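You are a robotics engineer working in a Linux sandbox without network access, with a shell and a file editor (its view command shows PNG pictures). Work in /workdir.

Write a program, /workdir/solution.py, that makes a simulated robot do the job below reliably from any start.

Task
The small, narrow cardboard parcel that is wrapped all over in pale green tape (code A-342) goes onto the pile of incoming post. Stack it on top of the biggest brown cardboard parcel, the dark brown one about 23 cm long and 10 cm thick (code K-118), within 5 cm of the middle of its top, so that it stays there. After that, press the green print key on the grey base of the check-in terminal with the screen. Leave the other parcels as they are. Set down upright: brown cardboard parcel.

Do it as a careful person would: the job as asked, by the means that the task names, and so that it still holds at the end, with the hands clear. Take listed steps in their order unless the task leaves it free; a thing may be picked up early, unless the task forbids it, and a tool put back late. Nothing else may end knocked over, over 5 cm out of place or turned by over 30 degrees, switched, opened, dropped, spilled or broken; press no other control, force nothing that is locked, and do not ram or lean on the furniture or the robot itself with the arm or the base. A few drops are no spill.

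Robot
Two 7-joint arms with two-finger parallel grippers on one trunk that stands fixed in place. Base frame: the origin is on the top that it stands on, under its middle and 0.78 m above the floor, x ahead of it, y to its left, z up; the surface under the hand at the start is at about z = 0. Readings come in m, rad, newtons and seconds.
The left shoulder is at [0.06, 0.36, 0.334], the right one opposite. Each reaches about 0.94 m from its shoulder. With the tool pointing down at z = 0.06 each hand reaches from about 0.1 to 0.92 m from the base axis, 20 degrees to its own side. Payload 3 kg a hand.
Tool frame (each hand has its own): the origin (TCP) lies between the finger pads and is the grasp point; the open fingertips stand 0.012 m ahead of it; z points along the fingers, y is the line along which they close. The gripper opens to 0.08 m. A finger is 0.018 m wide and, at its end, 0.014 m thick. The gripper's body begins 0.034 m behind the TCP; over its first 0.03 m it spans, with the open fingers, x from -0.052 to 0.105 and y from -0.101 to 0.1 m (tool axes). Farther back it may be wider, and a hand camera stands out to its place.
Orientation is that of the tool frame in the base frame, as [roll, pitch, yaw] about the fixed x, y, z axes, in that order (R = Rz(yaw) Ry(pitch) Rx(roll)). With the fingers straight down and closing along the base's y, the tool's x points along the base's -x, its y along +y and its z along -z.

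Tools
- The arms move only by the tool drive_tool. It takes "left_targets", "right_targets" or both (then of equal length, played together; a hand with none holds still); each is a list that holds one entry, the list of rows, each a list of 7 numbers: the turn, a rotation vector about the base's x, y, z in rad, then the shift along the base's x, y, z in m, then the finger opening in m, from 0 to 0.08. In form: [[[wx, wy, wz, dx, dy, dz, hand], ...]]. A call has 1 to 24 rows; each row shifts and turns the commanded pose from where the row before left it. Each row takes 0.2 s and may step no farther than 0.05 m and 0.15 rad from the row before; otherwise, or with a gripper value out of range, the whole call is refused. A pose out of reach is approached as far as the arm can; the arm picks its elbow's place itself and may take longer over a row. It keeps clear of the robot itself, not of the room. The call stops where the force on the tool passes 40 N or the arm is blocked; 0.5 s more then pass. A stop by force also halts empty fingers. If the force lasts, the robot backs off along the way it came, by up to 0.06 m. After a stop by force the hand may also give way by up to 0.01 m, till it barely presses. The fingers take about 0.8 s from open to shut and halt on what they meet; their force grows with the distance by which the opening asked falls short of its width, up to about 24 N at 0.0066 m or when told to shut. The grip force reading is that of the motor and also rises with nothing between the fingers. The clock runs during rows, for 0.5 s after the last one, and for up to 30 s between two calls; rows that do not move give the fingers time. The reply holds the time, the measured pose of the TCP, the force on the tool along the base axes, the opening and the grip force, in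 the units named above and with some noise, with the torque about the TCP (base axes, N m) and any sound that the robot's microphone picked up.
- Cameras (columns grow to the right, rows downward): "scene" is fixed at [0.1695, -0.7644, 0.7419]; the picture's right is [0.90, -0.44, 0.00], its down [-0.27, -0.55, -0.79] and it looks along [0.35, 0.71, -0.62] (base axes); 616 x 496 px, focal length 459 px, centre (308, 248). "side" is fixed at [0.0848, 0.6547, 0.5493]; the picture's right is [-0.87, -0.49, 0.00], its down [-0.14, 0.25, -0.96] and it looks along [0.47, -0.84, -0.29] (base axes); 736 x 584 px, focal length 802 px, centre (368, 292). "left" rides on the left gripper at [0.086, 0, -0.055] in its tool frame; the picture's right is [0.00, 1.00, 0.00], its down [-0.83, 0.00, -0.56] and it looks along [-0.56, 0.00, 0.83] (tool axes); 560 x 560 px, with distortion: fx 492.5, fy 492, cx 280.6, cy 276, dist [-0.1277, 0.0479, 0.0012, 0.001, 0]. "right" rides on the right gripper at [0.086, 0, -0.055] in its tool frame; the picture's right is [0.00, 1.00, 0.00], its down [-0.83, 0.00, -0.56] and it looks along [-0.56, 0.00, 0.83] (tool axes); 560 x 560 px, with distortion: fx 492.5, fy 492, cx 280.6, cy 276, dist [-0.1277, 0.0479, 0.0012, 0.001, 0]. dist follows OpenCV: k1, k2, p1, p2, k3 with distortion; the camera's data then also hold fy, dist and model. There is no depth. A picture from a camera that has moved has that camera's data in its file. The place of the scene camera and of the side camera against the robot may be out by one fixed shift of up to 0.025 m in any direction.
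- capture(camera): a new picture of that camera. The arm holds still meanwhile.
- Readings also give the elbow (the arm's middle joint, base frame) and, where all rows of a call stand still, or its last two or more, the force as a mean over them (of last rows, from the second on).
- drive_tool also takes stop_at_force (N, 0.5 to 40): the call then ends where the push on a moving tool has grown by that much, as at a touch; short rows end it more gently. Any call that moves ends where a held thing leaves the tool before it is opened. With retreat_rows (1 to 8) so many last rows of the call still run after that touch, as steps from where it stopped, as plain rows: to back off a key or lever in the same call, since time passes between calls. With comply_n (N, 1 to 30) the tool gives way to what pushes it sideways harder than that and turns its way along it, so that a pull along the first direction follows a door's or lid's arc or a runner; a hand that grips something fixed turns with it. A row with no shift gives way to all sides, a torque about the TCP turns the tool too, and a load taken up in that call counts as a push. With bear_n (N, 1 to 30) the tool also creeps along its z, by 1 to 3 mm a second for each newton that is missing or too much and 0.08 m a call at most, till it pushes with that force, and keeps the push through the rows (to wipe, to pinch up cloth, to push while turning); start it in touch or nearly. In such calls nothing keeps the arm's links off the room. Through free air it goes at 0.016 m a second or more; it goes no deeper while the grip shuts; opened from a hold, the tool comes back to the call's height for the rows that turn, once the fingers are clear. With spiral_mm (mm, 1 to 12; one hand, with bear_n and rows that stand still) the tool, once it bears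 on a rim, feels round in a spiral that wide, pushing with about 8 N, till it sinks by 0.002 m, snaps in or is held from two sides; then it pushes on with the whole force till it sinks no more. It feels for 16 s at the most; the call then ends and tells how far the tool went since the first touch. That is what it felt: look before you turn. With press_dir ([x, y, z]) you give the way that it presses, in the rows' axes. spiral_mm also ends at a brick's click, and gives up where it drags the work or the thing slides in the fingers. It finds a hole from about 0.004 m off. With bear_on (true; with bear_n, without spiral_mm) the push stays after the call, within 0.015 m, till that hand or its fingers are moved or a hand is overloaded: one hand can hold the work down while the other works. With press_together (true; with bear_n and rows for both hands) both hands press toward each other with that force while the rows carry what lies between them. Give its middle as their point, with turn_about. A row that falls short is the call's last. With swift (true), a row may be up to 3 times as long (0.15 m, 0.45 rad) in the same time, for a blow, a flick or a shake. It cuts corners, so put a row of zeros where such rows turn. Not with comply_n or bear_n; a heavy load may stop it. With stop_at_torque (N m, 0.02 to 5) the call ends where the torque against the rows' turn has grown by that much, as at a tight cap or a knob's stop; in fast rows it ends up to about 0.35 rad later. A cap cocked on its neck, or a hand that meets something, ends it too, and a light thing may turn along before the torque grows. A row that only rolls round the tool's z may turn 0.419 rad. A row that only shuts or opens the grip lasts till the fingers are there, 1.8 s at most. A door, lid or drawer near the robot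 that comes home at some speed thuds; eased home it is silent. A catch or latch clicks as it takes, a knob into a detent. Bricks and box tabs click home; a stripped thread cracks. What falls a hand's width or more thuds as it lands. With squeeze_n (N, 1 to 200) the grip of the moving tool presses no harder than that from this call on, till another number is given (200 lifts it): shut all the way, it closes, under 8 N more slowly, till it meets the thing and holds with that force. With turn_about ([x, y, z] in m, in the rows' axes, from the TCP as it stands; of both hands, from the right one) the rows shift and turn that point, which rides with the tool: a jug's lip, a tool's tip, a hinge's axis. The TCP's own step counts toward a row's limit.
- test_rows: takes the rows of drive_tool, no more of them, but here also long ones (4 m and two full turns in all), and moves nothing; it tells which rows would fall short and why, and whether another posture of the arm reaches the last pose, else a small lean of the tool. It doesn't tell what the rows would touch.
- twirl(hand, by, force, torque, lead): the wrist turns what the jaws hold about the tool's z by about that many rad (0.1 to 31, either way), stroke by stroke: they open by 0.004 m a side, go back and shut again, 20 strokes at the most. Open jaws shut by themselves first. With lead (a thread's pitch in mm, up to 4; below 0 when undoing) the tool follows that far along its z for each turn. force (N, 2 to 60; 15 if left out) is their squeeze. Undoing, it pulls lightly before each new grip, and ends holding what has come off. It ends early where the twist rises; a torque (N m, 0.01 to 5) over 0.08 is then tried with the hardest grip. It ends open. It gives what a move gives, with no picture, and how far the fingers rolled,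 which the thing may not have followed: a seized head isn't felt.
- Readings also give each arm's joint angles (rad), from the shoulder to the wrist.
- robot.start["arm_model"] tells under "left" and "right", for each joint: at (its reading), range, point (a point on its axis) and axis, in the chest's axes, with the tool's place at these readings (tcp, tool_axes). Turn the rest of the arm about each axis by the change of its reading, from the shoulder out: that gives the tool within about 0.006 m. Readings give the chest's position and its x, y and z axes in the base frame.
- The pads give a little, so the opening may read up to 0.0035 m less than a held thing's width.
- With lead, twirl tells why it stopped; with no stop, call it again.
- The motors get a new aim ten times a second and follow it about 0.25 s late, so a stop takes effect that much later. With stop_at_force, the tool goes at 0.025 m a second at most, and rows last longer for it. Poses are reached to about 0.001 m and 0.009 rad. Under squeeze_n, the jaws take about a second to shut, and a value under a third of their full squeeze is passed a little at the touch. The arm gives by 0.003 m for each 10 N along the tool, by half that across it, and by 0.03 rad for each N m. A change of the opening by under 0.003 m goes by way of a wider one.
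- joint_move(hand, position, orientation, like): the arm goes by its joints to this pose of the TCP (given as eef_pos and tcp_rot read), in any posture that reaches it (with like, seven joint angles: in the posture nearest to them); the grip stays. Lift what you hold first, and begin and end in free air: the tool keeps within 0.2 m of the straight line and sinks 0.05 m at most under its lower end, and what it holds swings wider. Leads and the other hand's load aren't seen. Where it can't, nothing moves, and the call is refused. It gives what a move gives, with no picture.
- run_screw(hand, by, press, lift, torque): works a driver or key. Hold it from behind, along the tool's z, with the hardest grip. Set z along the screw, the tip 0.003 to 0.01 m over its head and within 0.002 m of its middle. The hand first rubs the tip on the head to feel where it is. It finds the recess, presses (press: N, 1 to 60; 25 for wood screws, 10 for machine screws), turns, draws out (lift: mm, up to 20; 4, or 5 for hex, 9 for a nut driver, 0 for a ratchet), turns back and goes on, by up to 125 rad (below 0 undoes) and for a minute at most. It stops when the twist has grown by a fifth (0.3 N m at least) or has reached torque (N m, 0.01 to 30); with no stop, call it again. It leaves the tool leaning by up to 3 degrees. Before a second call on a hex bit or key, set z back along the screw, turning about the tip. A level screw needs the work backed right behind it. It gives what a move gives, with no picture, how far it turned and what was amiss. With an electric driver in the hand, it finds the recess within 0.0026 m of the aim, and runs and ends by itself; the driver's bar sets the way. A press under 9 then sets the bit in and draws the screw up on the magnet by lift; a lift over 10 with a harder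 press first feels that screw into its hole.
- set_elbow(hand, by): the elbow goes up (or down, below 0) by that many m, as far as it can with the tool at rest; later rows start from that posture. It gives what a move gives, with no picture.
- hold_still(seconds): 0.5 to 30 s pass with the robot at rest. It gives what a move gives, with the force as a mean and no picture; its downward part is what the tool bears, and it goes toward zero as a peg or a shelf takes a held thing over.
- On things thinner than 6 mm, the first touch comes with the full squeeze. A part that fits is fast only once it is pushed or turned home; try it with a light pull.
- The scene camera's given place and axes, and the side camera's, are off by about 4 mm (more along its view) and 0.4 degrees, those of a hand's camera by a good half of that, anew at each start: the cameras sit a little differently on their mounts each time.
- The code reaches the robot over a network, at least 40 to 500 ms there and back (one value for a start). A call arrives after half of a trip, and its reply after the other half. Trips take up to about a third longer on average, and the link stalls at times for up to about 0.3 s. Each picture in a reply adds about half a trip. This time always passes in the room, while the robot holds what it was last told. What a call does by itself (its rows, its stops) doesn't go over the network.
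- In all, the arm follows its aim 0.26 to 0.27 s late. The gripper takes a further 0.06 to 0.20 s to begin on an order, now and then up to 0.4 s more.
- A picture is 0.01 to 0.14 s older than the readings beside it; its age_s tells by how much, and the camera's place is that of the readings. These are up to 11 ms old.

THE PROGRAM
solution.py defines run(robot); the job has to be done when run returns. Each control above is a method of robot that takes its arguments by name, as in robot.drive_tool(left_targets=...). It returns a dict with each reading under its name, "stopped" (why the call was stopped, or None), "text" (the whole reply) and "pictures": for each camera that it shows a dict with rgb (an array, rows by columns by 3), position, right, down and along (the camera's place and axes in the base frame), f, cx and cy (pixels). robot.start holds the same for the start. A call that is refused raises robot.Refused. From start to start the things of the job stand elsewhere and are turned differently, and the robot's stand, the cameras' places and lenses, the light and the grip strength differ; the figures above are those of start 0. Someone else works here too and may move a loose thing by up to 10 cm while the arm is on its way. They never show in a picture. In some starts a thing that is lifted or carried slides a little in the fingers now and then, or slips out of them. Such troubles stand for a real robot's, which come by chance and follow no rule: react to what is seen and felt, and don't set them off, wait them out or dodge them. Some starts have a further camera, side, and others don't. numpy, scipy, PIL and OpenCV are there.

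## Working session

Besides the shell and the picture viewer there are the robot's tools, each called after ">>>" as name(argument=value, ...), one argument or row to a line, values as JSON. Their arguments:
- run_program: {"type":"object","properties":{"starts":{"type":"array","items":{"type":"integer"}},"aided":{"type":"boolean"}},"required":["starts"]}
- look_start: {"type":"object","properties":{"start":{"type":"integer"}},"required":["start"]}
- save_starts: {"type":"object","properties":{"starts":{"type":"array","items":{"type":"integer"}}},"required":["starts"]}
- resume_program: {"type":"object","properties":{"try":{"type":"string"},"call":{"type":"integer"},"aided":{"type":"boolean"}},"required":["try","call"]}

Start 0 reads:
time_s: 0.0
left_eef_pos: [0.5517, 0.107, 0.5293]
left_tcp_rot: [-3.141, 0.0, 3.142]
left_wrist_force: [-0.3, -0.3, -0.6]
left_ft_torque: [0.0, -0.01, 0.02]
left_gripper_width: 0.0802
left_finger_force: 0.1
left_joint angles: [0.365, -0.002, 0.11, 1.564, 0.0, 1.58, 0.475]
left_elbow: [0.132, 0.3216, 0.6497]
right_eef_pos: [0.4814, -0.464, 0.4422]
right_tcp_rot: [-3.142, 0.0, 3.141]
right_wrist_force: [0.1, 0.1, -0.1]
right_ft_torque: [-0.04, -0.01, 0.01]
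right_gripper_width: 0.0802
right_finger_force: 0.2
right_joint angles: [-0.183, -0.4, -0.049, 2.203, -0.019, 1.339, -0.225]
right_elbow: [0.0149, -0.3538, 0.6585]
chest position: [0.0002, 0.0, 0.3339]
chest axes: [[1.0, 0.0, 0.0], [0.0, 1.0, 0.0], [0.0, 0.0, 1.0]]
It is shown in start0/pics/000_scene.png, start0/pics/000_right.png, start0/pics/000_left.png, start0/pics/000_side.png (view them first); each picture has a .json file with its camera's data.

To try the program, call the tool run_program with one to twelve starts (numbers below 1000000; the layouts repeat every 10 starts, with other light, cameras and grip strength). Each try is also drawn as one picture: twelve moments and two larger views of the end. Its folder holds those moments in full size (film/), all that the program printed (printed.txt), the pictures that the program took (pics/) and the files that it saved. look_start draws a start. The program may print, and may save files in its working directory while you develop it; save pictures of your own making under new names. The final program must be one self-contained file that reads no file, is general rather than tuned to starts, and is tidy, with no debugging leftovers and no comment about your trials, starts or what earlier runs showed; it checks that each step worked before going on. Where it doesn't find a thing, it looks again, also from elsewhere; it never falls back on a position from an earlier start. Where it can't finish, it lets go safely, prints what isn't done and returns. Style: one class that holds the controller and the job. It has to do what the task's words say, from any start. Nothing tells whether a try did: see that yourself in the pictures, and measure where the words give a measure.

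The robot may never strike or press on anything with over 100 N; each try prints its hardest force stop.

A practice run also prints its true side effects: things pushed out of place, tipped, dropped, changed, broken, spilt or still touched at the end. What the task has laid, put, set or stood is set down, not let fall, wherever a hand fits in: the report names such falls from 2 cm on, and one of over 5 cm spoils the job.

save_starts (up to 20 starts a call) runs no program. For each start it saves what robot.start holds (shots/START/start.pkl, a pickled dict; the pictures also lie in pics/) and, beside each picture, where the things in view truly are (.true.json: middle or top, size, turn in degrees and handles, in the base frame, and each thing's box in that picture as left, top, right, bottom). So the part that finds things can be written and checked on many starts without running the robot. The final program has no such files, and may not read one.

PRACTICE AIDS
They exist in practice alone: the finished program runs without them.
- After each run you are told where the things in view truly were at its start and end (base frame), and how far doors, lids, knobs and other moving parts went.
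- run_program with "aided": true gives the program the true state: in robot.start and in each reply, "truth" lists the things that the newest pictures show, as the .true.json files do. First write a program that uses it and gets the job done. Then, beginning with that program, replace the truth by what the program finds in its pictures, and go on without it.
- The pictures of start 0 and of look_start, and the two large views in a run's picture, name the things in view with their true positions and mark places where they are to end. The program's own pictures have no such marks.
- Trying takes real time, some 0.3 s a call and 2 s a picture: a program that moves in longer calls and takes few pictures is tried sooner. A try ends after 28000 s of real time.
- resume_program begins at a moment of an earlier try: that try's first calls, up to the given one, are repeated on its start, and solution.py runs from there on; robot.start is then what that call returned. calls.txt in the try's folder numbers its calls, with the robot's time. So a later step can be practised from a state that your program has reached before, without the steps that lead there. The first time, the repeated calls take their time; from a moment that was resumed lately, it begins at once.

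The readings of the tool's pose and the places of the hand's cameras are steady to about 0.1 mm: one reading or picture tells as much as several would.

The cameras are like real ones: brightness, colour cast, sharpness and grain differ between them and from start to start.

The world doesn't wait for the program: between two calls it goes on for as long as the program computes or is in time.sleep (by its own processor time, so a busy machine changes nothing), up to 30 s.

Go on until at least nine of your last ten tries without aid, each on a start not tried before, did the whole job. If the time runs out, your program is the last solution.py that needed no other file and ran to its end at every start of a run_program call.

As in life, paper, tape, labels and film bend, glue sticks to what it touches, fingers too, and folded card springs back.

```bash
cd /workdir; ls -laR . | head -50; cat start0/pics/*.json; nproc; free -g; python3 -V; pip list 2>/dev/null
```

```text
.:
total 16
drwxr-xr-x  4 agent agent 4096 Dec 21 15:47 .
drwxr-xr-x 22 root  root  4096 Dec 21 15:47 ..
drwxr-xr-x  2 agent agent 4096 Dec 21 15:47 pics
drwxr-xr-x  3 agent agent 4096 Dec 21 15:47 start0

./pics:
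total 8
drwxr-xr-x 2 agent agent 4096 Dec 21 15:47 .
drwxr-xr-x 4 agent agent 4096 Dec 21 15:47 ..

./start0:
total 12
drwxr-xr-x 3 agent agent 4096 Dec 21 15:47 .
drwxr-xr-x 4 agent agent 4096 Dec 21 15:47 ..
drwxr-xr-x 2 agent agent 4096 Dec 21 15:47 pics

./start0/pics:
total 1628
drwxr-xr-x 2 agent agent   4096 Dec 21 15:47 .
drwxr-xr-x 3 agent agent   4096 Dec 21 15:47 ..
-rw-r--r-- 1 agent agent    274 Jan  1  1970 000_left.json
-rw-r--r-- 1 agent agent 334847 Jan  1  1970 000_left.png
-rw-r--r-- 1 agent agent    274 Jan  1  1970 000_right.json
-rw-r--r-- 1 agent agent 338383 Jan  1  1970 000_right.png
-rw-r--r-- 1 agent agent    198 Jan  1  1970 000_scene.json
-rw-r--r-- 1 agent agent 444634 Jan  1  1970 000_scene.png
-rw-r--r-- 1 agent agent    198 Jan  1  1970 000_side.json
-rw-r--r-- 1 agent agent 519003 Jan  1  1970 000_side.png
{"position": [0.4658, 0.1074, 0.5842], "right": [0.0006, 1.0, -0.0006], "down": [0.8269, -0.0001, 0.5625], "along": [0.5625, -0.0008, -0.8269], "f": 492.5, "cx": 280.6, "cy": 276.0, "fy": 492.0, "dist": [-0.1277, 0.0479, 0.0012, 0.001, 0], "model": "radial", "age_s": 0.036}{"position": [0.3948, -0.4652, 0.4977], "right": [0.001, 1.0, -0.0012], "down": [0.8268, -0.0002, 0.5624], "along": [0.5624, -0.0015, -0.8268], "f": 492.5, "cx": 280.6, "cy": 276.0, "fy": 492.0, "dist": [-0.1277, 0.0479, 0.0012, 0.001, 0], "model": "radial", "age_s": 0.055}{"position": [0.1695, -0.7644, 0.7419], "right": [0.8971, -0.4418, 0.0], "down": [-0.2719, -0.552, -0.7883], "along": [0.3483, 0.7072, -0.6153], "f": 459.0, "cx": 308.0, "cy": 248.0, "age_s": 0.022}{"position": [0.0848, 0.6547, 0.5493], "right": [-0.874, -0.4859, 0.0], "down": [-0.1396, 0.2512, -0.9578], "along": [0.4654, -0.8371, -0.2874], "f": 802.3, "cx": 368.0, "cy": 292.0, "age_s": 0.044}2
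               total        used        free      shared  buff/cache   available
Mem:               3           0           3           0           0           3
Swap:              0           0           0
Python 3.13.15
```

View /workdir/start0/pics/000_scene.png

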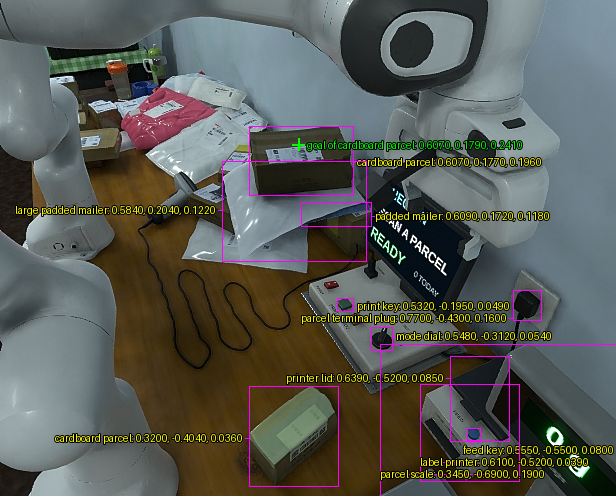

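View /workdir/start0/pics/000_right.png

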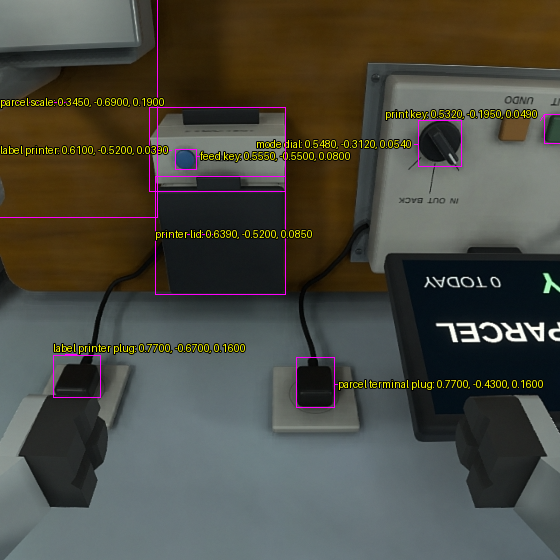

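View /workdir/start0/pics/000_left.png

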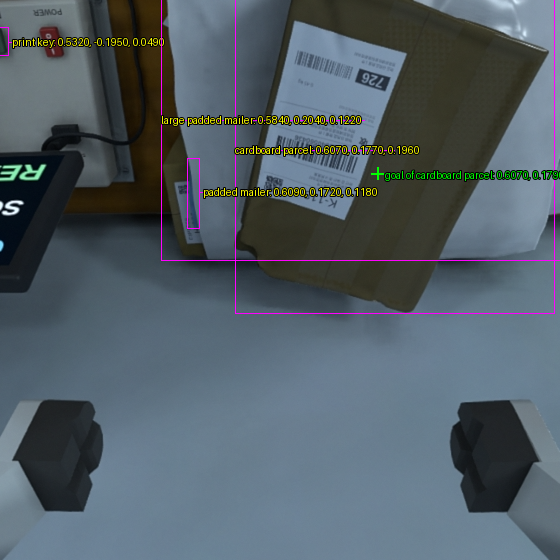

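View /workdir/start0/pics/000_side.png

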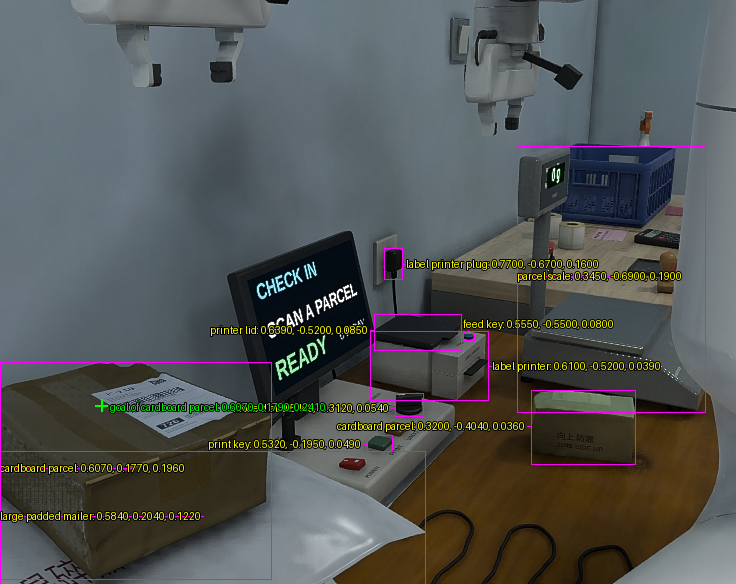

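>>> save_starts(
  starts=[0,1,2,3,4,5,6,7,8,9,10,11,12,13,14,15,16,17,18,19],
)

```text
shots/0: start.pkl, pics/000_scene.true.json, pics/000_right.true.json, pics/000_left.true.json, pics/000_side.true.json
shots/1: start.pkl, pics/000_scene.true.json, pics/000_right.true.json, pics/000_left.true.json, pics/000_side.true.json
shots/2: start.pkl, pics/000_scene.true.json, pics/000_right.true.json, pics/000_left.true.json, pics/000_side.true.json
shots/3: start.pkl, pics/000_scene.true.json, pics/000_right.true.json, pics/000_left.true.json, pics/000_side.true.json
shots/4: start.pkl, pics/000_scene.true.json, pics/000_right.true.json, pics/000_left.true.json, pics/000_side.true.json
shots/5: start.pkl, pics/000_scene.true.json, pics/000_right.true.json, pics/000_left.true.json, pics/000_side.true.json
shots/6: start.pkl, pics/000_scene.true.json, pics/000_right.true.json, pics/000_left.true.json, pics/000_side.true.json
shots/7: start.pkl, pics/000_scene.true.json, pics/000_right.true.json, pics/000_left.true.json, pics/000_side.true.json
shots/8: start.pkl, pics/000_scene.true.json, pics/000_right.true.json, pics/000_left.true.json, pics/000_side.true.json
shots/9: start.pkl, pics/000_scene.true.json, pics/000_right.true.json, pics/000_left.true.json, pics/000_side.true.json
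shots/10: start.pkl, pics/000_scene.true.json, pics/000_right.true.json, pics/000_left.true.json, pics/000_side.true.json
shots/11: start.pkl, pics/000_scene.true.json, pics/000_right.true.json, pics/000_left.true.json, pics/000_side.true.json
shots/12: start.pkl, pics/000_scene.true.json, pics/000_right.true.json, pics/000_left.true.json, pics/000_side.true.json
shots/13: start.pkl, pics/000_scene.true.json, pics/000_right.true.json, pics/000_left.true.json, pics/000_side.true.json
shots/14: start.pkl, pics/000_scene.true.json, pics/000_right.true.json, pics/000_left.true.json, pics/000_side.true.json
shots/15: start.pkl, pics/000_scene.true.json, pics/000_right.true.json, pics/000_left.true.json, pics/000_side.true.json
shots/16: start.pkl, pics/000_scene.true.json, pics/000_right.true.json, pics/000_left.true.json, pics/000_side.true.json
shots/17: start.pkl, pics/000_scene.true.json, pics/000_right.true.json, pics/000_left.true.json, pics/000_side.true.json
shots/18: start.pkl, pics/000_scene.true.json, pics/000_right.true.json, pics/000_left.true.json, pics/000_side.true.json
shots/19: start.pkl, pics/000_scene.true.json, pics/000_right.true.json, pics/000_left.true.json, pics/000_side.true.json
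```

```bash
cd /workdir; ls shots shots/0 shots/0/*; python3 -c "
import numpy, scipy, cv2, PIL; print(numpy.__version__, scipy.__version__, cv2.__version__, PIL.__version__)
import pickle
d=pickle.load(open('shots/0/start.pkl','rb'))
for k,v in d.items():
    if k=='pictures':
        for c,p in v.items(): print(c,{a:(b if a!='rgb' else b.shape) for a,b in p.items()})
    else: print(k,v)
"; cat shots/0/pics/*scene.true.json; python3 -c "import matplotlib"; python3 -c "import sklearn"; python3 -c "import torch"
```

```text
shots/0/start.pkl

shots:
0
1
10
11
12
13
14
15
16
17
18
19
2
3
4
5
6
7
8
9

shots/0:
pics
start.pkl

shots/0/pics:
000_left.json
000_left.png
000_left.true.json
000_right.json
000_right.png
000_right.true.json
000_scene.json
000_scene.png
000_scene.true.json
000_side.json
000_side.png
000_side.true.json
2.3.5 1.16.1 4.12.0 12.3.0
stopped None
text time_s: 0.0
left_eef_pos: [0.5517, 0.107, 0.5293]
left_tcp_rot: [-3.141, 0.0, 3.142]
left_wrist_force: [-0.3, -0.3, -0.6]
left_ft_torque: [0.0, -0.01, 0.02]
left_gripper_width: 0.0802
left_finger_force: 0.1
left_joint angles: [0.365, -0.002, 0.11, 1.564, 0.0, 1.58, 0.475]
left_elbow: [0.132, 0.3216, 0.6497]
right_eef_pos: [0.4814, -0.464, 0.4422]
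right_tcp_rot: [-3.142, 0.0, 3.141]
right_wrist_force: [0.1, 0.1, -0.1]
right_ft_torque: [-0.04, -0.01, 0.01]
right_gripper_width: 0.0802
right_finger_force: 0.2
right_joint angles: [-0.183, -0.4, -0.049, 2.203, -0.019, 1.339, -0.225]
right_elbow: [0.0149, -0.3538, 0.6585]
chest position: [0.0002, 0.0, 0.3339]
chest axes: [[1.0, 0.0, 0.0], [0.0, 1.0, 0.0], [0.0, 0.0, 1.0]]
time_s 0.0
left_eef_pos [0.5517, 0.107, 0.5293]
left_tcp_rot [-3.141, 0.0, 3.142]
left_wrist_force [-0.3, -0.3, -0.6]
left_ft_torque [0.0, -0.01, 0.02]
left_gripper_width 0.0802
left_finger_force 0.1
left_joint angles [0.365, -0.002, 0.11, 1.564, 0.0, 1.58, 0.475]
left_elbow [0.132, 0.3216, 0.6497]
right_eef_pos [0.4814, -0.464, 0.4422]
right_tcp_rot [-3.142, 0.0, 3.141]
right_wrist_force [0.1, 0.1, -0.1]
right_ft_torque [-0.04, -0.01, 0.01]
right_gripper_width 0.0802
right_finger_force 0.2
right_joint angles [-0.183, -0.4, -0.049, 2.203, -0.019, 1.339, -0.225]
right_elbow [0.0149, -0.3538, 0.6585]
chest position [0.0002, 0.0, 0.3339]
chest axes [[1.0, 0.0, 0.0], [0.0, 1.0, 0.0], [0.0, 0.0, 1.0]]
scene {'position': array([ 0.1695, -0.7644,  0.7419]), 'right': array([ 0.8971, -0.4418,  0.    ]), 'down': array([-0.2719, -0.552 , -0.7883]), 'along': array([ 0.3483,  0.7072, -0.6153]), 'f': 459.0, 'cx': 308.0, 'cy': 248.0, 'age_s': 0.022, 'rgb': (496, 616, 3)}
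right {'position': array([ 0.3948, -0.4652,  0.4977]), 'right': array([ 0.001 ,  1.    , -0.0012]), 'down': array([ 8.268e-01, -2.000e-04,  5.624e-01]), 'along': array([ 0.5624, -0.0015, -0.8268]), 'f': 492.5, 'cx': 280.6, 'cy': 276.0, 'fy': 492.0, 'dist': array([-0.1277,  0.0479,  0.0012,  0.001 ,  0.    ]), 'model': 'radial', 'age_s': 0.055, 'rgb': (560, 560, 3)}
left {'position': array([0.4658, 0.1074, 0.5842]), 'right': array([ 6.e-04,  1.e+00, -6.e-04]), 'down': array([ 8.269e-01, -1.000e-04,  5.625e-01]), 'along': array([ 5.625e-01, -8.000e-04, -8.269e-01]), 'f': 492.5, 'cx': 280.6, 'cy': 276.0, 'fy': 492.0, 'dist': array([-0.1277,  0.0479,  0.0012,  0.001 ,  0.    ]), 'model': 'radial', 'age_s': 0.036, 'rgb': (560, 560, 3)}
side {'position': array([0.0848, 0.6547, 0.5493]), 'right': array([-0.874 , -0.4859,  0.    ]), 'down': array([-0.1396,  0.2512, -0.9578]), 'along': array([ 0.4654, -0.8371, -0.2874]), 'f': 802.3, 'cx': 368.0, 'cy': 292.0, 'age_s': 0.044, 'rgb': (584, 736, 3)}
arm_model {'left': {'at': [0.36477, -0.00244, 0.11013, 1.56399, 0.00017, 1.58005, 0.4749], 'range': [[-2.86234, 2.86234], [-1.72788, 1.72788], [-2.86234, 2.86234], [0.10472, 3.03687], [-2.86234, 2.86234], [-0.57596, 3.12414], [-3.64774, 2.07694]], 'point': [[0.06, 0.36, 0.0], [0.06, 0.36, 0.0], [0.0593, 0.3603, 0.316], [0.1327, 0.3226, 0.3162], [0.4735, 0.1473, 0.4023], [0.4735, 0.1473, 0.4023], [0.5517, 0.1071, 0.2953]], 'axis': [[0.0, 0.0, -1.0], [0.3567, 0.9342, 0.0], [0.0023, -0.0009, -1.0], [0.4572, 0.8894, 0.0003], [-0.8893, 0.4571, -0.0092], [0.4572, 0.8894, 0.0], [0.0001, -0.0001, 1.0]], 'slides': [False, False, False, False, False, False, False], 'tcp': [0.5517, 0.1071, 0.1953], 'tool_axes': [[-1.0, 0.0, 0.0001], [0.0, 1.0, 0.0001], [-0.0001, 0.0001, -1.0]]}, 'right': {'at': [-0.18396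, -0.39933, -0.04887, 2.20173, -0.01955, 1.33867, -0.22462], 'range': [[-2.86234, 2.86234], [-1.72788, 1.72788], [-2.86234, 2.86234], [0.10472, 3.03687], [-2.86234, 2.86234], [-0.57596, 3.12414], [-3.64774, 2.07694]], 'point': [[0.06, -0.36, 0.0], [0.06, -0.36, 0.0], [-0.0608, -0.3375, 0.2912], [0.0131, -0.3554, 0.3232], [0.3956, -0.4444, 0.3152], [0.3956, -0.4444, 0.3152], [0.4814, -0.464, 0.2082]], 'axis': [[0.0, 0.0, 1.0], [0.1829, 0.9831, 0.0], [-0.3822, 0.0711, 0.9214], [0.227, 0.9737, 0.019], [0.9488, -0.2167, -0.23], [0.2226, 0.9749, 0.0], [0.0, 0.0, -1.0]], 'slides': [False, False, False, False, False, False, False], 'tcp': [0.4814, -0.464, 0.1082], 'tool_axes': [[-1.0, -0.0001, 0.0], [-0.0001, 1.0, 0.0], [0.0, 0.0, -1.0]]}}
{"time_s": 0.0, "things": [{"name": "cardboard parcel", "centre": [0.32, -0.404, 0.036], "size": [0.067, 0.135, 0.071], "yaw": -75.0, "tilt": 0, "foot_top_z": [0.0, 0.071], "box": [249, 386, 338, 486]}, {"name": "cardboard parcel", "centre": [0.607, 0.177, 0.196], "size": [0.169, 0.235, 0.084], "yaw": -105.0, "tilt": 3, "foot_top_z": [0.148, 0.244], "box": [249, 126, 353, 195]}, {"name": "print key", "centre": [0.532, -0.195, 0.049], "moves": "slides", "axis": [0.0, 0.0, -1.0], "now": -0.0, "shut_open": [0.0, 0.003], "box": [337, 298, 353, 311]}, {"name": "feed key", "centre": [0.555, -0.55, 0.08], "moves": "slides", "axis": [0.0, 0.0, -1.0], "now": -0.0, "shut_open": [0.0, 0.003], "box": [467, 428, 480, 440]}, {"name": "printer lid", "centre": [0.639, -0.52, 0.085], "handles": [[0.572, -0.52, 0.089]], "moves": "turns", "axis": [0.0, 1.0, 0.0], "pivot": [0.698, -0.52, 0.083], "now": -0.0, "shut_open": [0.0, 105.0], "box": [450, 356, 509, 441]}, {"name": "parcel terminal plug", "centre": [0.77, -0.43, 0.16], "size": [0.036, 0.04, 0.043], "yaw":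 -90.0, "tilt": 90, "foot_top_z": [0.14, 0.18], "box": [513, 290, 541, 320]}, {"name": "large padded mailer", "centre": [0.584, 0.204, 0.122], "size": [0.443, 0.384, 0.067], "yaw": -95.0, "tilt": 3, "foot_top_z": [0.076, 0.167], "box": [222, 161, 366, 261]}, {"name": "padded mailer", "centre": [0.609, 0.172, 0.118], "size": [0.309, 0.251, 0.027], "yaw": -95.0, "tilt": 2, "foot_top_z": [0.099, 0.137], "box": [301, 202, 371, 226]}, {"name": "mode dial", "centre": [0.548, -0.312, 0.054], "handles": [[0.548, -0.312, 0.062]], "moves": "turns", "axis": [0.0, 0.0, -1.0], "pivot": [0.548, -0.312, 0.05], "now": -40.0, "shut_open": [-40.0, 40.0], "box": [371, 327, 392, 350]}, {"name": "label printer", "centre": [0.61, -0.52, 0.039], "size": [0.12, 0.18, 0.078], "yaw": -90.0, "tilt": 0, "foot_top_z": [0.0, 0.078], "box": [420, 384, 519, 481]}, {"name": "parcel scale", "centre": [0.345, -0.69, 0.19], "size": [0.24, 0.31, 0.38], "yaw": -90.0, "tilt": 0, "foot_top_z": [0.0, 0.38], "box": [380, 344, 616, 496]}, {"name": "label printer plug", "centre": [0.77, -0.67, 0.16], "size": [0.036, 0.04, 0.043], "yaw": -90.0, "tilt": 90, "foot_top_z": [0.14, 0.18]}]}Traceback (most recent call last):
  File "<string>", line 1, in <module>
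    import matplotlib
ModuleNotFoundError: No module named 'matplotlib'
Traceback (most recent call last):
  File "<string>", line 1, in <module>
    import sklearn
ModuleNotFoundError: No module named 'sklearn'
Traceback (most recent call last):
  File "<string>", line 1, in <module>
    import torch
ModuleNotFoundError: No module named 'torch'
```

```bash
cd /workdir; mkdir -p dev; cat > dev/summ.py <<'E'
import pickle, json, glob, numpy as np, cv2
for s in range(20):
    d=pickle.load(open(f'shots/{s}/start.pkl','rb'))
    th={}
    for f in glob.glob(f'shots/{s}/pics/*.true.json'):
        for t in json.load(open(f))['things']:
            th[(t['name'],tuple(t['centre']))]=t
    print('==',s,list(d['pictures']),d['left_eef_pos'],d['left_tcp_rot'],d['right_eef_pos'],d['right_tcp_rot'],d['chest position'],d['pictures']['scene']['position'])
    if s<10 or s in(10,11):
      for k in sorted(th):
        t=th[k]
        print('   ',t['name'],t['centre'],t.get('size'),t.get('yaw'),t.get('tilt'),t.get('foot_top_z'))
E
python3 dev/summ.py
cat > dev/mont.py <<'E'
import pickle, numpy as np, cv2,sys
def tile(ims,cols,w,h):
    out=[]
    for im in ims:
        s=min(w/im.shape[1],h/im.shape[0]); r=cv2.resize(im,None,fx=s,fy=s,interpolation=cv2.INTER_AREA)
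        c=np.zeros((h,w,3),np.uint8); c[:r.shape[0],:r.shape[1]]=r[:h,:w]; out.append(c)
    while len(out)%cols: out.append(np.zeros((h,w,3),np.uint8))
    return np.vstack([np.hstack(out[i:i+cols]) for i in range(0,len(out),cols)])
if __name__=='__main__':
  for cam in ['scene','side','left','right']:
    for part in (0,1):
        ims=[]
        for s in range(part*10,part*10+10):
            d=pickle.load(open(f'shots/{s}/start.pkl','rb'))
            if cam in d['pictures']:
                im=d['pictures'][cam]['rgb'][:,:,::-1].copy()
                cv2.putText(im,str(s),(5,30),0,1,(0,255,255),2); ims.append(im)
        cv2.imwrite(f'dev/m_{cam}{part}.png',tile(ims,4,500,420))
E
python3 dev/mont.py
```

```text
== 0 ['scene', 'right', 'left', 'side'] [0.5517, 0.107, 0.5293] [-3.141, 0.0, 3.142] [0.4814, -0.464, 0.4422] [-3.142, 0.0, 3.141] [0.0002, 0.0, 0.3339] [ 0.1695 -0.7644  0.7419]
    cardboard parcel [0.32, -0.404, 0.036] [0.067, 0.135, 0.071] -75.0 0 [0.0, 0.071]
    cardboard parcel [0.607, 0.177, 0.196] [0.169, 0.235, 0.084] -105.0 3 [0.148, 0.244]
    feed key [0.555, -0.55, 0.08] None None None None
    label printer [0.61, -0.52, 0.039] [0.12, 0.18, 0.078] -90.0 0 [0.0, 0.078]
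    label printer plug [0.77, -0.67, 0.16] [0.036, 0.04, 0.043] -90.0 90 [0.14, 0.18]
    large padded mailer [0.584, 0.204, 0.122] [0.443, 0.384, 0.067] -95.0 3 [0.076, 0.167]
    mode dial [0.548, -0.312, 0.054] None None None None
    padded mailer [0.609, 0.172, 0.118] [0.309, 0.251, 0.027] -95.0 2 [0.099, 0.137]
    parcel scale [0.345, -0.69, 0.19] [0.24, 0.31, 0.38] -90.0 0 [0.0, 0.38]
    parcel terminal plug [0.77, -0.43, 0.16] [0.036, 0.04, 0.043] -90.0 90 [0.14, 0.18]
    print key [0.532, -0.195, 0.049] None None None None
    printer lid [0.639, -0.52, 0.085] None None None None
== 1 ['scene', 'right', 'left', 'side'] [0.6457, 0.1213, 0.4354] [-3.141, 0.0, 3.142] [0.4836, -0.2324, 0.4249] [3.141, 0.0, -3.142] [0.0001, 0.0, 0.334] [0.3894 0.7461 0.7314]
    cardboard parcel [0.234, -0.271, 0.036] [0.067, 0.135, 0.071] -159.0 0 [0.0, 0.071]
    cardboard parcel [0.589, 0.306, 0.035] [0.169, 0.079, 0.058] -76.0 8 [0.0, 0.069]
    cardboard parcel [0.607, 0.227, 0.196] [0.169, 0.235, 0.084] -105.0 3 [0.148, 0.244]
    cardboard parcel [0.702, 0.115, 0.056] [0.149, 0.114, 0.112] -86.0 0 [0.0, 0.112]
    dark mailing bag [0.52, 0.306, 0.087] [0.223, 0.181, 0.04] -74.0 2 [0.061, 0.113]
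    feed key [0.555, -0.5, 0.08] None None None None
    large padded mailer [0.584, 0.254, 0.122] [0.443, 0.384, 0.067] -95.0 3 [0.076, 0.167]
    mode dial [0.548, -0.262, 0.054] None None None None
    padded mailer [0.609, 0.222, 0.118] [0.309, 0.251, 0.027] -95.0 2 [0.099, 0.137]
    parcel terminal plug [0.77, -0.38, 0.16] [0.036, 0.04, 0.043] -90.0 90 [0.14, 0.18]
    print key [0.532, -0.145, 0.049] None None None None
    printer lid [0.639, -0.47, 0.085] None None None None
    scanner plug [0.635, -0.085, 0.069] [0.018, 0.011, 0.045] -90.0 0 [0.047, 0.092]
    terminal power switch [0.536, -0.08, 0.048] None None None None
    undo key [0.532, -0.192, 0.049] None None None None
== 2 ['scene', 'right', 'left', 'side'] [0.5227, 0.1039, 0.5158] [3.142, 0.0, -3.141] [0.5501, -0.3005, 0.4413] [3.142, 0.0, -3.142] [-0.0, -0.0002, 0.3339] [0.4245 0.6737 0.8403]
    cardboard parcel [0.26, -0.291, 0.036] [0.067, 0.135, 0.071] 102.0 0 [0.0, 0.071]
    cardboard parcel [0.607, 0.227, 0.196] [0.169, 0.235, 0.084] -105.0 3 [0.148, 0.244]
    feed key [0.555, -0.5, 0.08] None None None None
    label printer [0.61, -0.47, 0.039] [0.12, 0.18, 0.078] -90.0 0 [0.0, 0.078]
    large padded mailer [0.584, 0.254, 0.122] [0.443, 0.384, 0.067] -95.0 3 [0.076, 0.167]
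    mode dial [0.548, -0.262, 0.054] None None None None
    padded mailer [0.609, 0.222, 0.118] [0.309, 0.251, 0.027] -95.0 2 [0.099, 0.137]
    parcel terminal cord [0.733, -0.366, 0.04] None None None None
    parcel terminal plug [0.77, -0.38, 0.16] [0.036, 0.04, 0.043] -90.0 90 [0.14, 0.18]
    print key [0.532, -0.145, 0.049] None None None None
    printer lid [0.639, -0.47, 0.085] None None None None
    scanner plug [0.635, -0.085, 0.069] [0.018, 0.011, 0.045] -90.0 0 [0.047, 0.092]
    undo key [0.532, -0.192, 0.049] None None None None
== 3 ['scene', 'right', 'left', 'side'] [0.5143, 0.1873, 0.4664] [-3.141, 0.0, -3.142] [0.5139, -0.2949, 0.4907] [3.142, 0.0, -3.142] [-0.0001, 0.0001, 0.3339] [0.5007 0.6683 0.7961]
    cardboard parcel [0.327, -0.303, 0.036] [0.067, 0.135, 0.071] -102.0 0 [0.0, 0.071]
    cardboard parcel [0.607, 0.227, 0.196] [0.169, 0.235, 0.084] -105.0 3 [0.148, 0.244]
    dark mailing bag [0.52, 0.306, 0.087] [0.223, 0.181, 0.04] -74.0 2 [0.061, 0.113]
    large padded mailer [0.584, 0.254, 0.122] [0.443, 0.384, 0.067] -95.0 3 [0.076, 0.167]
    mode dial [0.548, -0.262, 0.054] None None None None
    padded mailer [0.609, 0.222, 0.118] [0.309, 0.251, 0.027] -95.0 2 [0.099, 0.137]
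    parcel terminal plug [0.77, -0.38, 0.16] [0.036, 0.04, 0.043] -90.0 90 [0.14, 0.18]
    print key [0.532, -0.145, 0.049] None None None None
== 4 ['scene', 'right', 'left', 'side'] [0.6018, 0.1263, 0.5143] [3.141, 0.0, 3.142] [0.4516, -0.2517, 0.4783] [3.141, 0.0, 3.141] [0.0002, 0.0, 0.3341] [ 0.5366 -0.5092  0.9328]
    cardboard parcel [0.34, -0.271, 0.036] [0.067, 0.135, 0.071] -141.0 0 [0.0, 0.071]
    cardboard parcel [0.607, 0.227, 0.196] [0.169, 0.235, 0.084] -105.0 3 [0.148, 0.244]
    large padded mailer [0.584, 0.254, 0.122] [0.443, 0.384, 0.067] -95.0 3 [0.076, 0.167]
    mode dial [0.548, -0.262, 0.054] None None None None
    padded mailer [0.609, 0.222, 0.118] [0.309, 0.251, 0.027] -95.0 2 [0.099, 0.137]
    print key [0.532, -0.145, 0.049] None None None None
    undo key [0.532, -0.192, 0.049] None None None None
== 5 ['scene', 'right', 'left', 'side'] [0.3339, 0.0364, 0.5274] [-3.141, 0.0, -3.142] [0.5083, -0.2916, 0.4955] [-3.141, 0.0, -3.141] [0.0001, -0.0001, 0.334] [0.5293 0.608  0.8483]
    cardboard parcel [0.313, -0.379, 0.036] [0.067, 0.135, 0.071] -157.0 0 [0.0, 0.071]
    cardboard parcel [0.607, 0.227, 0.196] [0.169, 0.235, 0.084] -105.0 3 [0.148, 0.244]
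    mode dial [0.548, -0.262, 0.054] None None None None
    parcel terminal plug [0.77, -0.38, 0.16] [0.036, 0.04, 0.043] -90.0 90 [0.14, 0.18]
    print key [0.532, -0.145, 0.049] None None None None
== 6 ['scene', 'right', 'left', 'side'] [0.5628, 0.2175, 0.4824] [3.142, 0.0, 3.141] [0.5137, -0.2536, 0.4997] [3.142, 0.0, 3.142] [-0.0, 0.0001, 0.334] [ 0.5996 -0.5263  0.8726]
    cardboard parcel [0.324, -0.219, 0.036] [0.067, 0.135, 0.071] 9.0 0 [0.0, 0.071]
    cardboard parcel [0.607, 0.227, 0.196] [0.169, 0.235, 0.084] -105.0 3 [0.148, 0.244]
    dark mailing bag [0.52, 0.306, 0.087] [0.223, 0.181, 0.04] -74.0 2 [0.061, 0.113]
    large padded mailer [0.584, 0.254, 0.122] [0.443, 0.384, 0.067] -95.0 3 [0.076, 0.167]
    mode dial [0.548, -0.262, 0.054] None None None None
    padded mailer [0.609, 0.222, 0.118] [0.309, 0.251, 0.027] -95.0 2 [0.099, 0.137]
    parcel terminal plug [0.77, -0.38, 0.16] [0.036, 0.04, 0.043] -90.0 90 [0.14, 0.18]
    print key [0.532, -0.145, 0.049] None None None None
== 7 ['scene', 'right', 'left', 'side'] [0.4061, 0.0599, 0.5018] [3.141, 0.0, -3.141] [0.4512, -0.2848, 0.493] [3.141, 0.0, -3.141] [-0.0, -0.0001, 0.3339] [0.2944 0.5293 0.94  ]
    cardboard parcel [0.285, -0.417, 0.036] [0.067, 0.135, 0.071] 138.0 0 [0.0, 0.071]
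    cardboard parcel [0.607, 0.227, 0.196] [0.169, 0.235, 0.084] -105.0 3 [0.148, 0.244]
    large padded mailer [0.584, 0.254, 0.122] [0.443, 0.384, 0.067] -95.0 3 [0.076, 0.167]
    mode dial [0.548, -0.262, 0.054] None None None None
    print key [0.532, -0.145, 0.049] None None None None
== 8 ['scene', 'right', 'left', 'side'] [0.5707, 0.2642, 0.4533] [-3.141, 0.0, 3.141] [0.4772, -0.2501, 0.4238] [3.141, 0.0, 3.141] [-0.0, 0.0001, 0.3337] [ 0.6082 -0.4599  0.9726]
    cardboard parcel [0.216, -0.212, 0.036] [0.067, 0.135, 0.071] -166.0 0 [0.0, 0.071]
    cardboard parcel [0.589, 0.356, 0.035] [0.169, 0.079, 0.058] -76.0 8 [0.0, 0.069]
    cardboard parcel [0.607, 0.277, 0.196] [0.169, 0.235, 0.084] -105.0 3 [0.148, 0.244]
    cardboard parcel [0.702, 0.165, 0.056] [0.149, 0.114, 0.112] -86.0 0 [0.0, 0.112]
    dark mailing bag [0.52, 0.356, 0.087] [0.223, 0.181, 0.04] -74.0 2 [0.061, 0.113]
    feed key [0.555, -0.45, 0.08] None None None None
    label printer [0.61, -0.42, 0.039] [0.12, 0.18, 0.078] -90.0 0 [0.0, 0.078]
    large padded mailer [0.584, 0.304, 0.122] [0.443, 0.384, 0.067] -95.0 3 [0.076, 0.167]
    mode dial [0.548, -0.212, 0.054] None None None None
    padded mailer [0.609, 0.272, 0.118] [0.309, 0.251, 0.027] -95.0 2 [0.099, 0.137]
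    parcel terminal plug [0.77, -0.33, 0.16] [0.036, 0.04, 0.043] -90.0 90 [0.14, 0.18]
    print key [0.532, -0.095, 0.049] None None None None
    printer lid [0.639, -0.42, 0.085] None None None None
    scanner plug [0.635, -0.035, 0.069] [0.018, 0.011, 0.045] -90.0 0 [0.047, 0.092]
    terminal power switch [0.536, -0.03, 0.048] None None None None
    undo key [0.532, -0.142, 0.049] None None None None
== 9 ['scene', 'right', 'left', 'side'] [0.5922, 0.1871, 0.4965] [-3.142, 0.0, 3.142] [0.4916, -0.3608, 0.5105] [-3.142, 0.0, 3.141] [-0.0001, 0.0001, 0.334] [ 0.0807 -0.7027  1.216 ]
    cardboard parcel [0.296, -0.291, 0.036] [0.067, 0.135, 0.071] -124.0 0 [0.0, 0.071]
    cardboard parcel [0.607, 0.227, 0.196] [0.169, 0.235, 0.084] -105.0 3 [0.148, 0.244]
    dark mailing bag [0.52, 0.306, 0.087] [0.223, 0.181, 0.04] -74.0 2 [0.061, 0.113]
    large padded mailer [0.584, 0.254, 0.122] [0.443, 0.384, 0.067] -95.0 3 [0.076, 0.167]
    padded mailer [0.609, 0.222, 0.118] [0.309, 0.251, 0.027] -95.0 2 [0.099, 0.137]
    parcel terminal plug [0.77, -0.38, 0.16] [0.036, 0.04, 0.043] -90.0 90 [0.14, 0.18]
    print key [0.532, -0.145, 0.049] None None None None
== 10 ['scene', 'right', 'left', 'side'] [0.4071, 0.0526, 0.5055] [-3.141, 0.0, -3.141] [0.4462, -0.3731, 0.4233] [3.141, 0.0, -3.141] [0.0, 0.0001, 0.3338] [-0.0938 -0.7216  1.1752]
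    cardboard parcel [0.32, -0.404, 0.036] [0.067, 0.135, 0.071] -75.0 0 [0.0, 0.071]
    cardboard parcel [0.607, 0.177, 0.196] [0.169, 0.235, 0.084] -105.0 3 [0.148, 0.244]
    feed key [0.555, -0.55, 0.08] None None None None
    label printer [0.61, -0.52, 0.039] [0.12, 0.18, 0.078] -90.0 0 [0.0, 0.078]
    large padded mailer [0.584, 0.204, 0.122] [0.443, 0.384, 0.067] -95.0 3 [0.076, 0.167]
    mode dial [0.548, -0.312, 0.054] None None None None
    parcel terminal plug [0.77, -0.43, 0.16] [0.036, 0.04, 0.043] -90.0 90 [0.14, 0.18]
    print key [0.532, -0.195, 0.049] None None None None
    printer lid [0.639, -0.52, 0.085] None None None None
    undo key [0.532, -0.242, 0.049] None None None None
== 11 ['scene', 'right', 'left', 'side'] [0.5206, 0.1536, 0.4964] [-3.141, 0.0, -3.142] [0.4923, -0.3045, 0.4946] [3.142, 0.0, -3.141] [0.0001, 0.0001, 0.3338] [0.3512 0.7546 0.7172]
    cardboard parcel [0.234, -0.271, 0.036] [0.067, 0.135, 0.071] -159.0 0 [0.0, 0.071]
    cardboard parcel [0.607, 0.227, 0.196] [0.169, 0.235, 0.084] -105.0 3 [0.148, 0.244]
    dark mailing bag [0.52, 0.306, 0.087] [0.223, 0.181, 0.04] -74.0 2 [0.061, 0.113]
    large padded mailer [0.584, 0.254, 0.122] [0.443, 0.384, 0.067] -95.0 3 [0.076, 0.167]
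    mode dial [0.548, -0.262, 0.054] None None None None
    padded mailer [0.609, 0.222, 0.118] [0.309, 0.251, 0.027] -95.0 2 [0.099, 0.137]
    parcel terminal plug [0.77, -0.38, 0.16] [0.036, 0.04, 0.043] -90.0 90 [0.14, 0.18]
    print key [0.532, -0.145, 0.049] None None None None
== 12 ['scene', 'right', 'left', 'side'] [0.594, 0.172, 0.5069] [3.142, 0.0, 3.141] [0.4895, -0.3093, 0.4953] [3.141, 0.0, -3.141] [-0.0001, -0.0001, 0.334] [ 0.1466 -0.6358  0.8355]
== 13 ['scene', 'right', 'left', 'side'] [0.4056, 0.063, 0.466] [-3.141, 0.0, 3.142] [0.5103, -0.258, 0.4206] [-3.142, 0.0, -3.141] [-0.0001, -0.0001, 0.334] [0.3895 0.5609 0.9191]
== 14 ['scene', 'right', 'left', 'side'] [0.5681, 0.1615, 0.4875] [3.142, 0.0, 3.141] [0.5048, -0.3521, 0.4734] [3.141, 0.0, 3.141] [0.0, -0.0001, 0.3341] [0.3765 0.6138 0.834 ]
== 15 ['scene', 'right', 'left', 'side'] [0.5628, 0.1108, 0.5232] [3.141, 0.0, 3.142] [0.4675, -0.3632, 0.4566] [3.142, 0.0, 3.141] [0.0, -0.0001, 0.334] [0.4148 0.5141 0.9555]
== 16 ['scene', 'right', 'left', 'side'] [0.605, 0.1311, 0.4569] [-3.142, 0.0, 3.141] [0.43, -0.2876, 0.4305] [3.141, 0.0, 3.141] [-0.0001, 0.0001, 0.3342] [0.355  0.6856 0.7808]
== 17 ['scene', 'right', 'left', 'side'] [0.484, 0.0352, 0.4458] [3.141, 0.0, -3.141] [0.4782, -0.2887, 0.4487] [-3.141, 0.0, 3.141] [-0.0001, -0.0, 0.3341] [ 0.5755 -0.9073  1.193 ]
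== 18 ['scene', 'right', 'left', 'side'] [0.618, 0.2539, 0.5025] [3.142, 0.0, -3.141] [0.4728, -0.2481, 0.4371] [-3.141, 0.0, -3.142] [0.0, 0.0001, 0.334] [0.3638 0.7882 0.7929]
== 19 ['scene', 'right', 'left', 'side'] [0.4872, 0.1684, 0.4941] [-3.142, 0.0, -3.141] [0.5712, -0.3554, 0.4308] [-3.142, 0.0, -3.142] [-0.0001, 0.0001, 0.334] [0.153  1.0171 0.8667]
```

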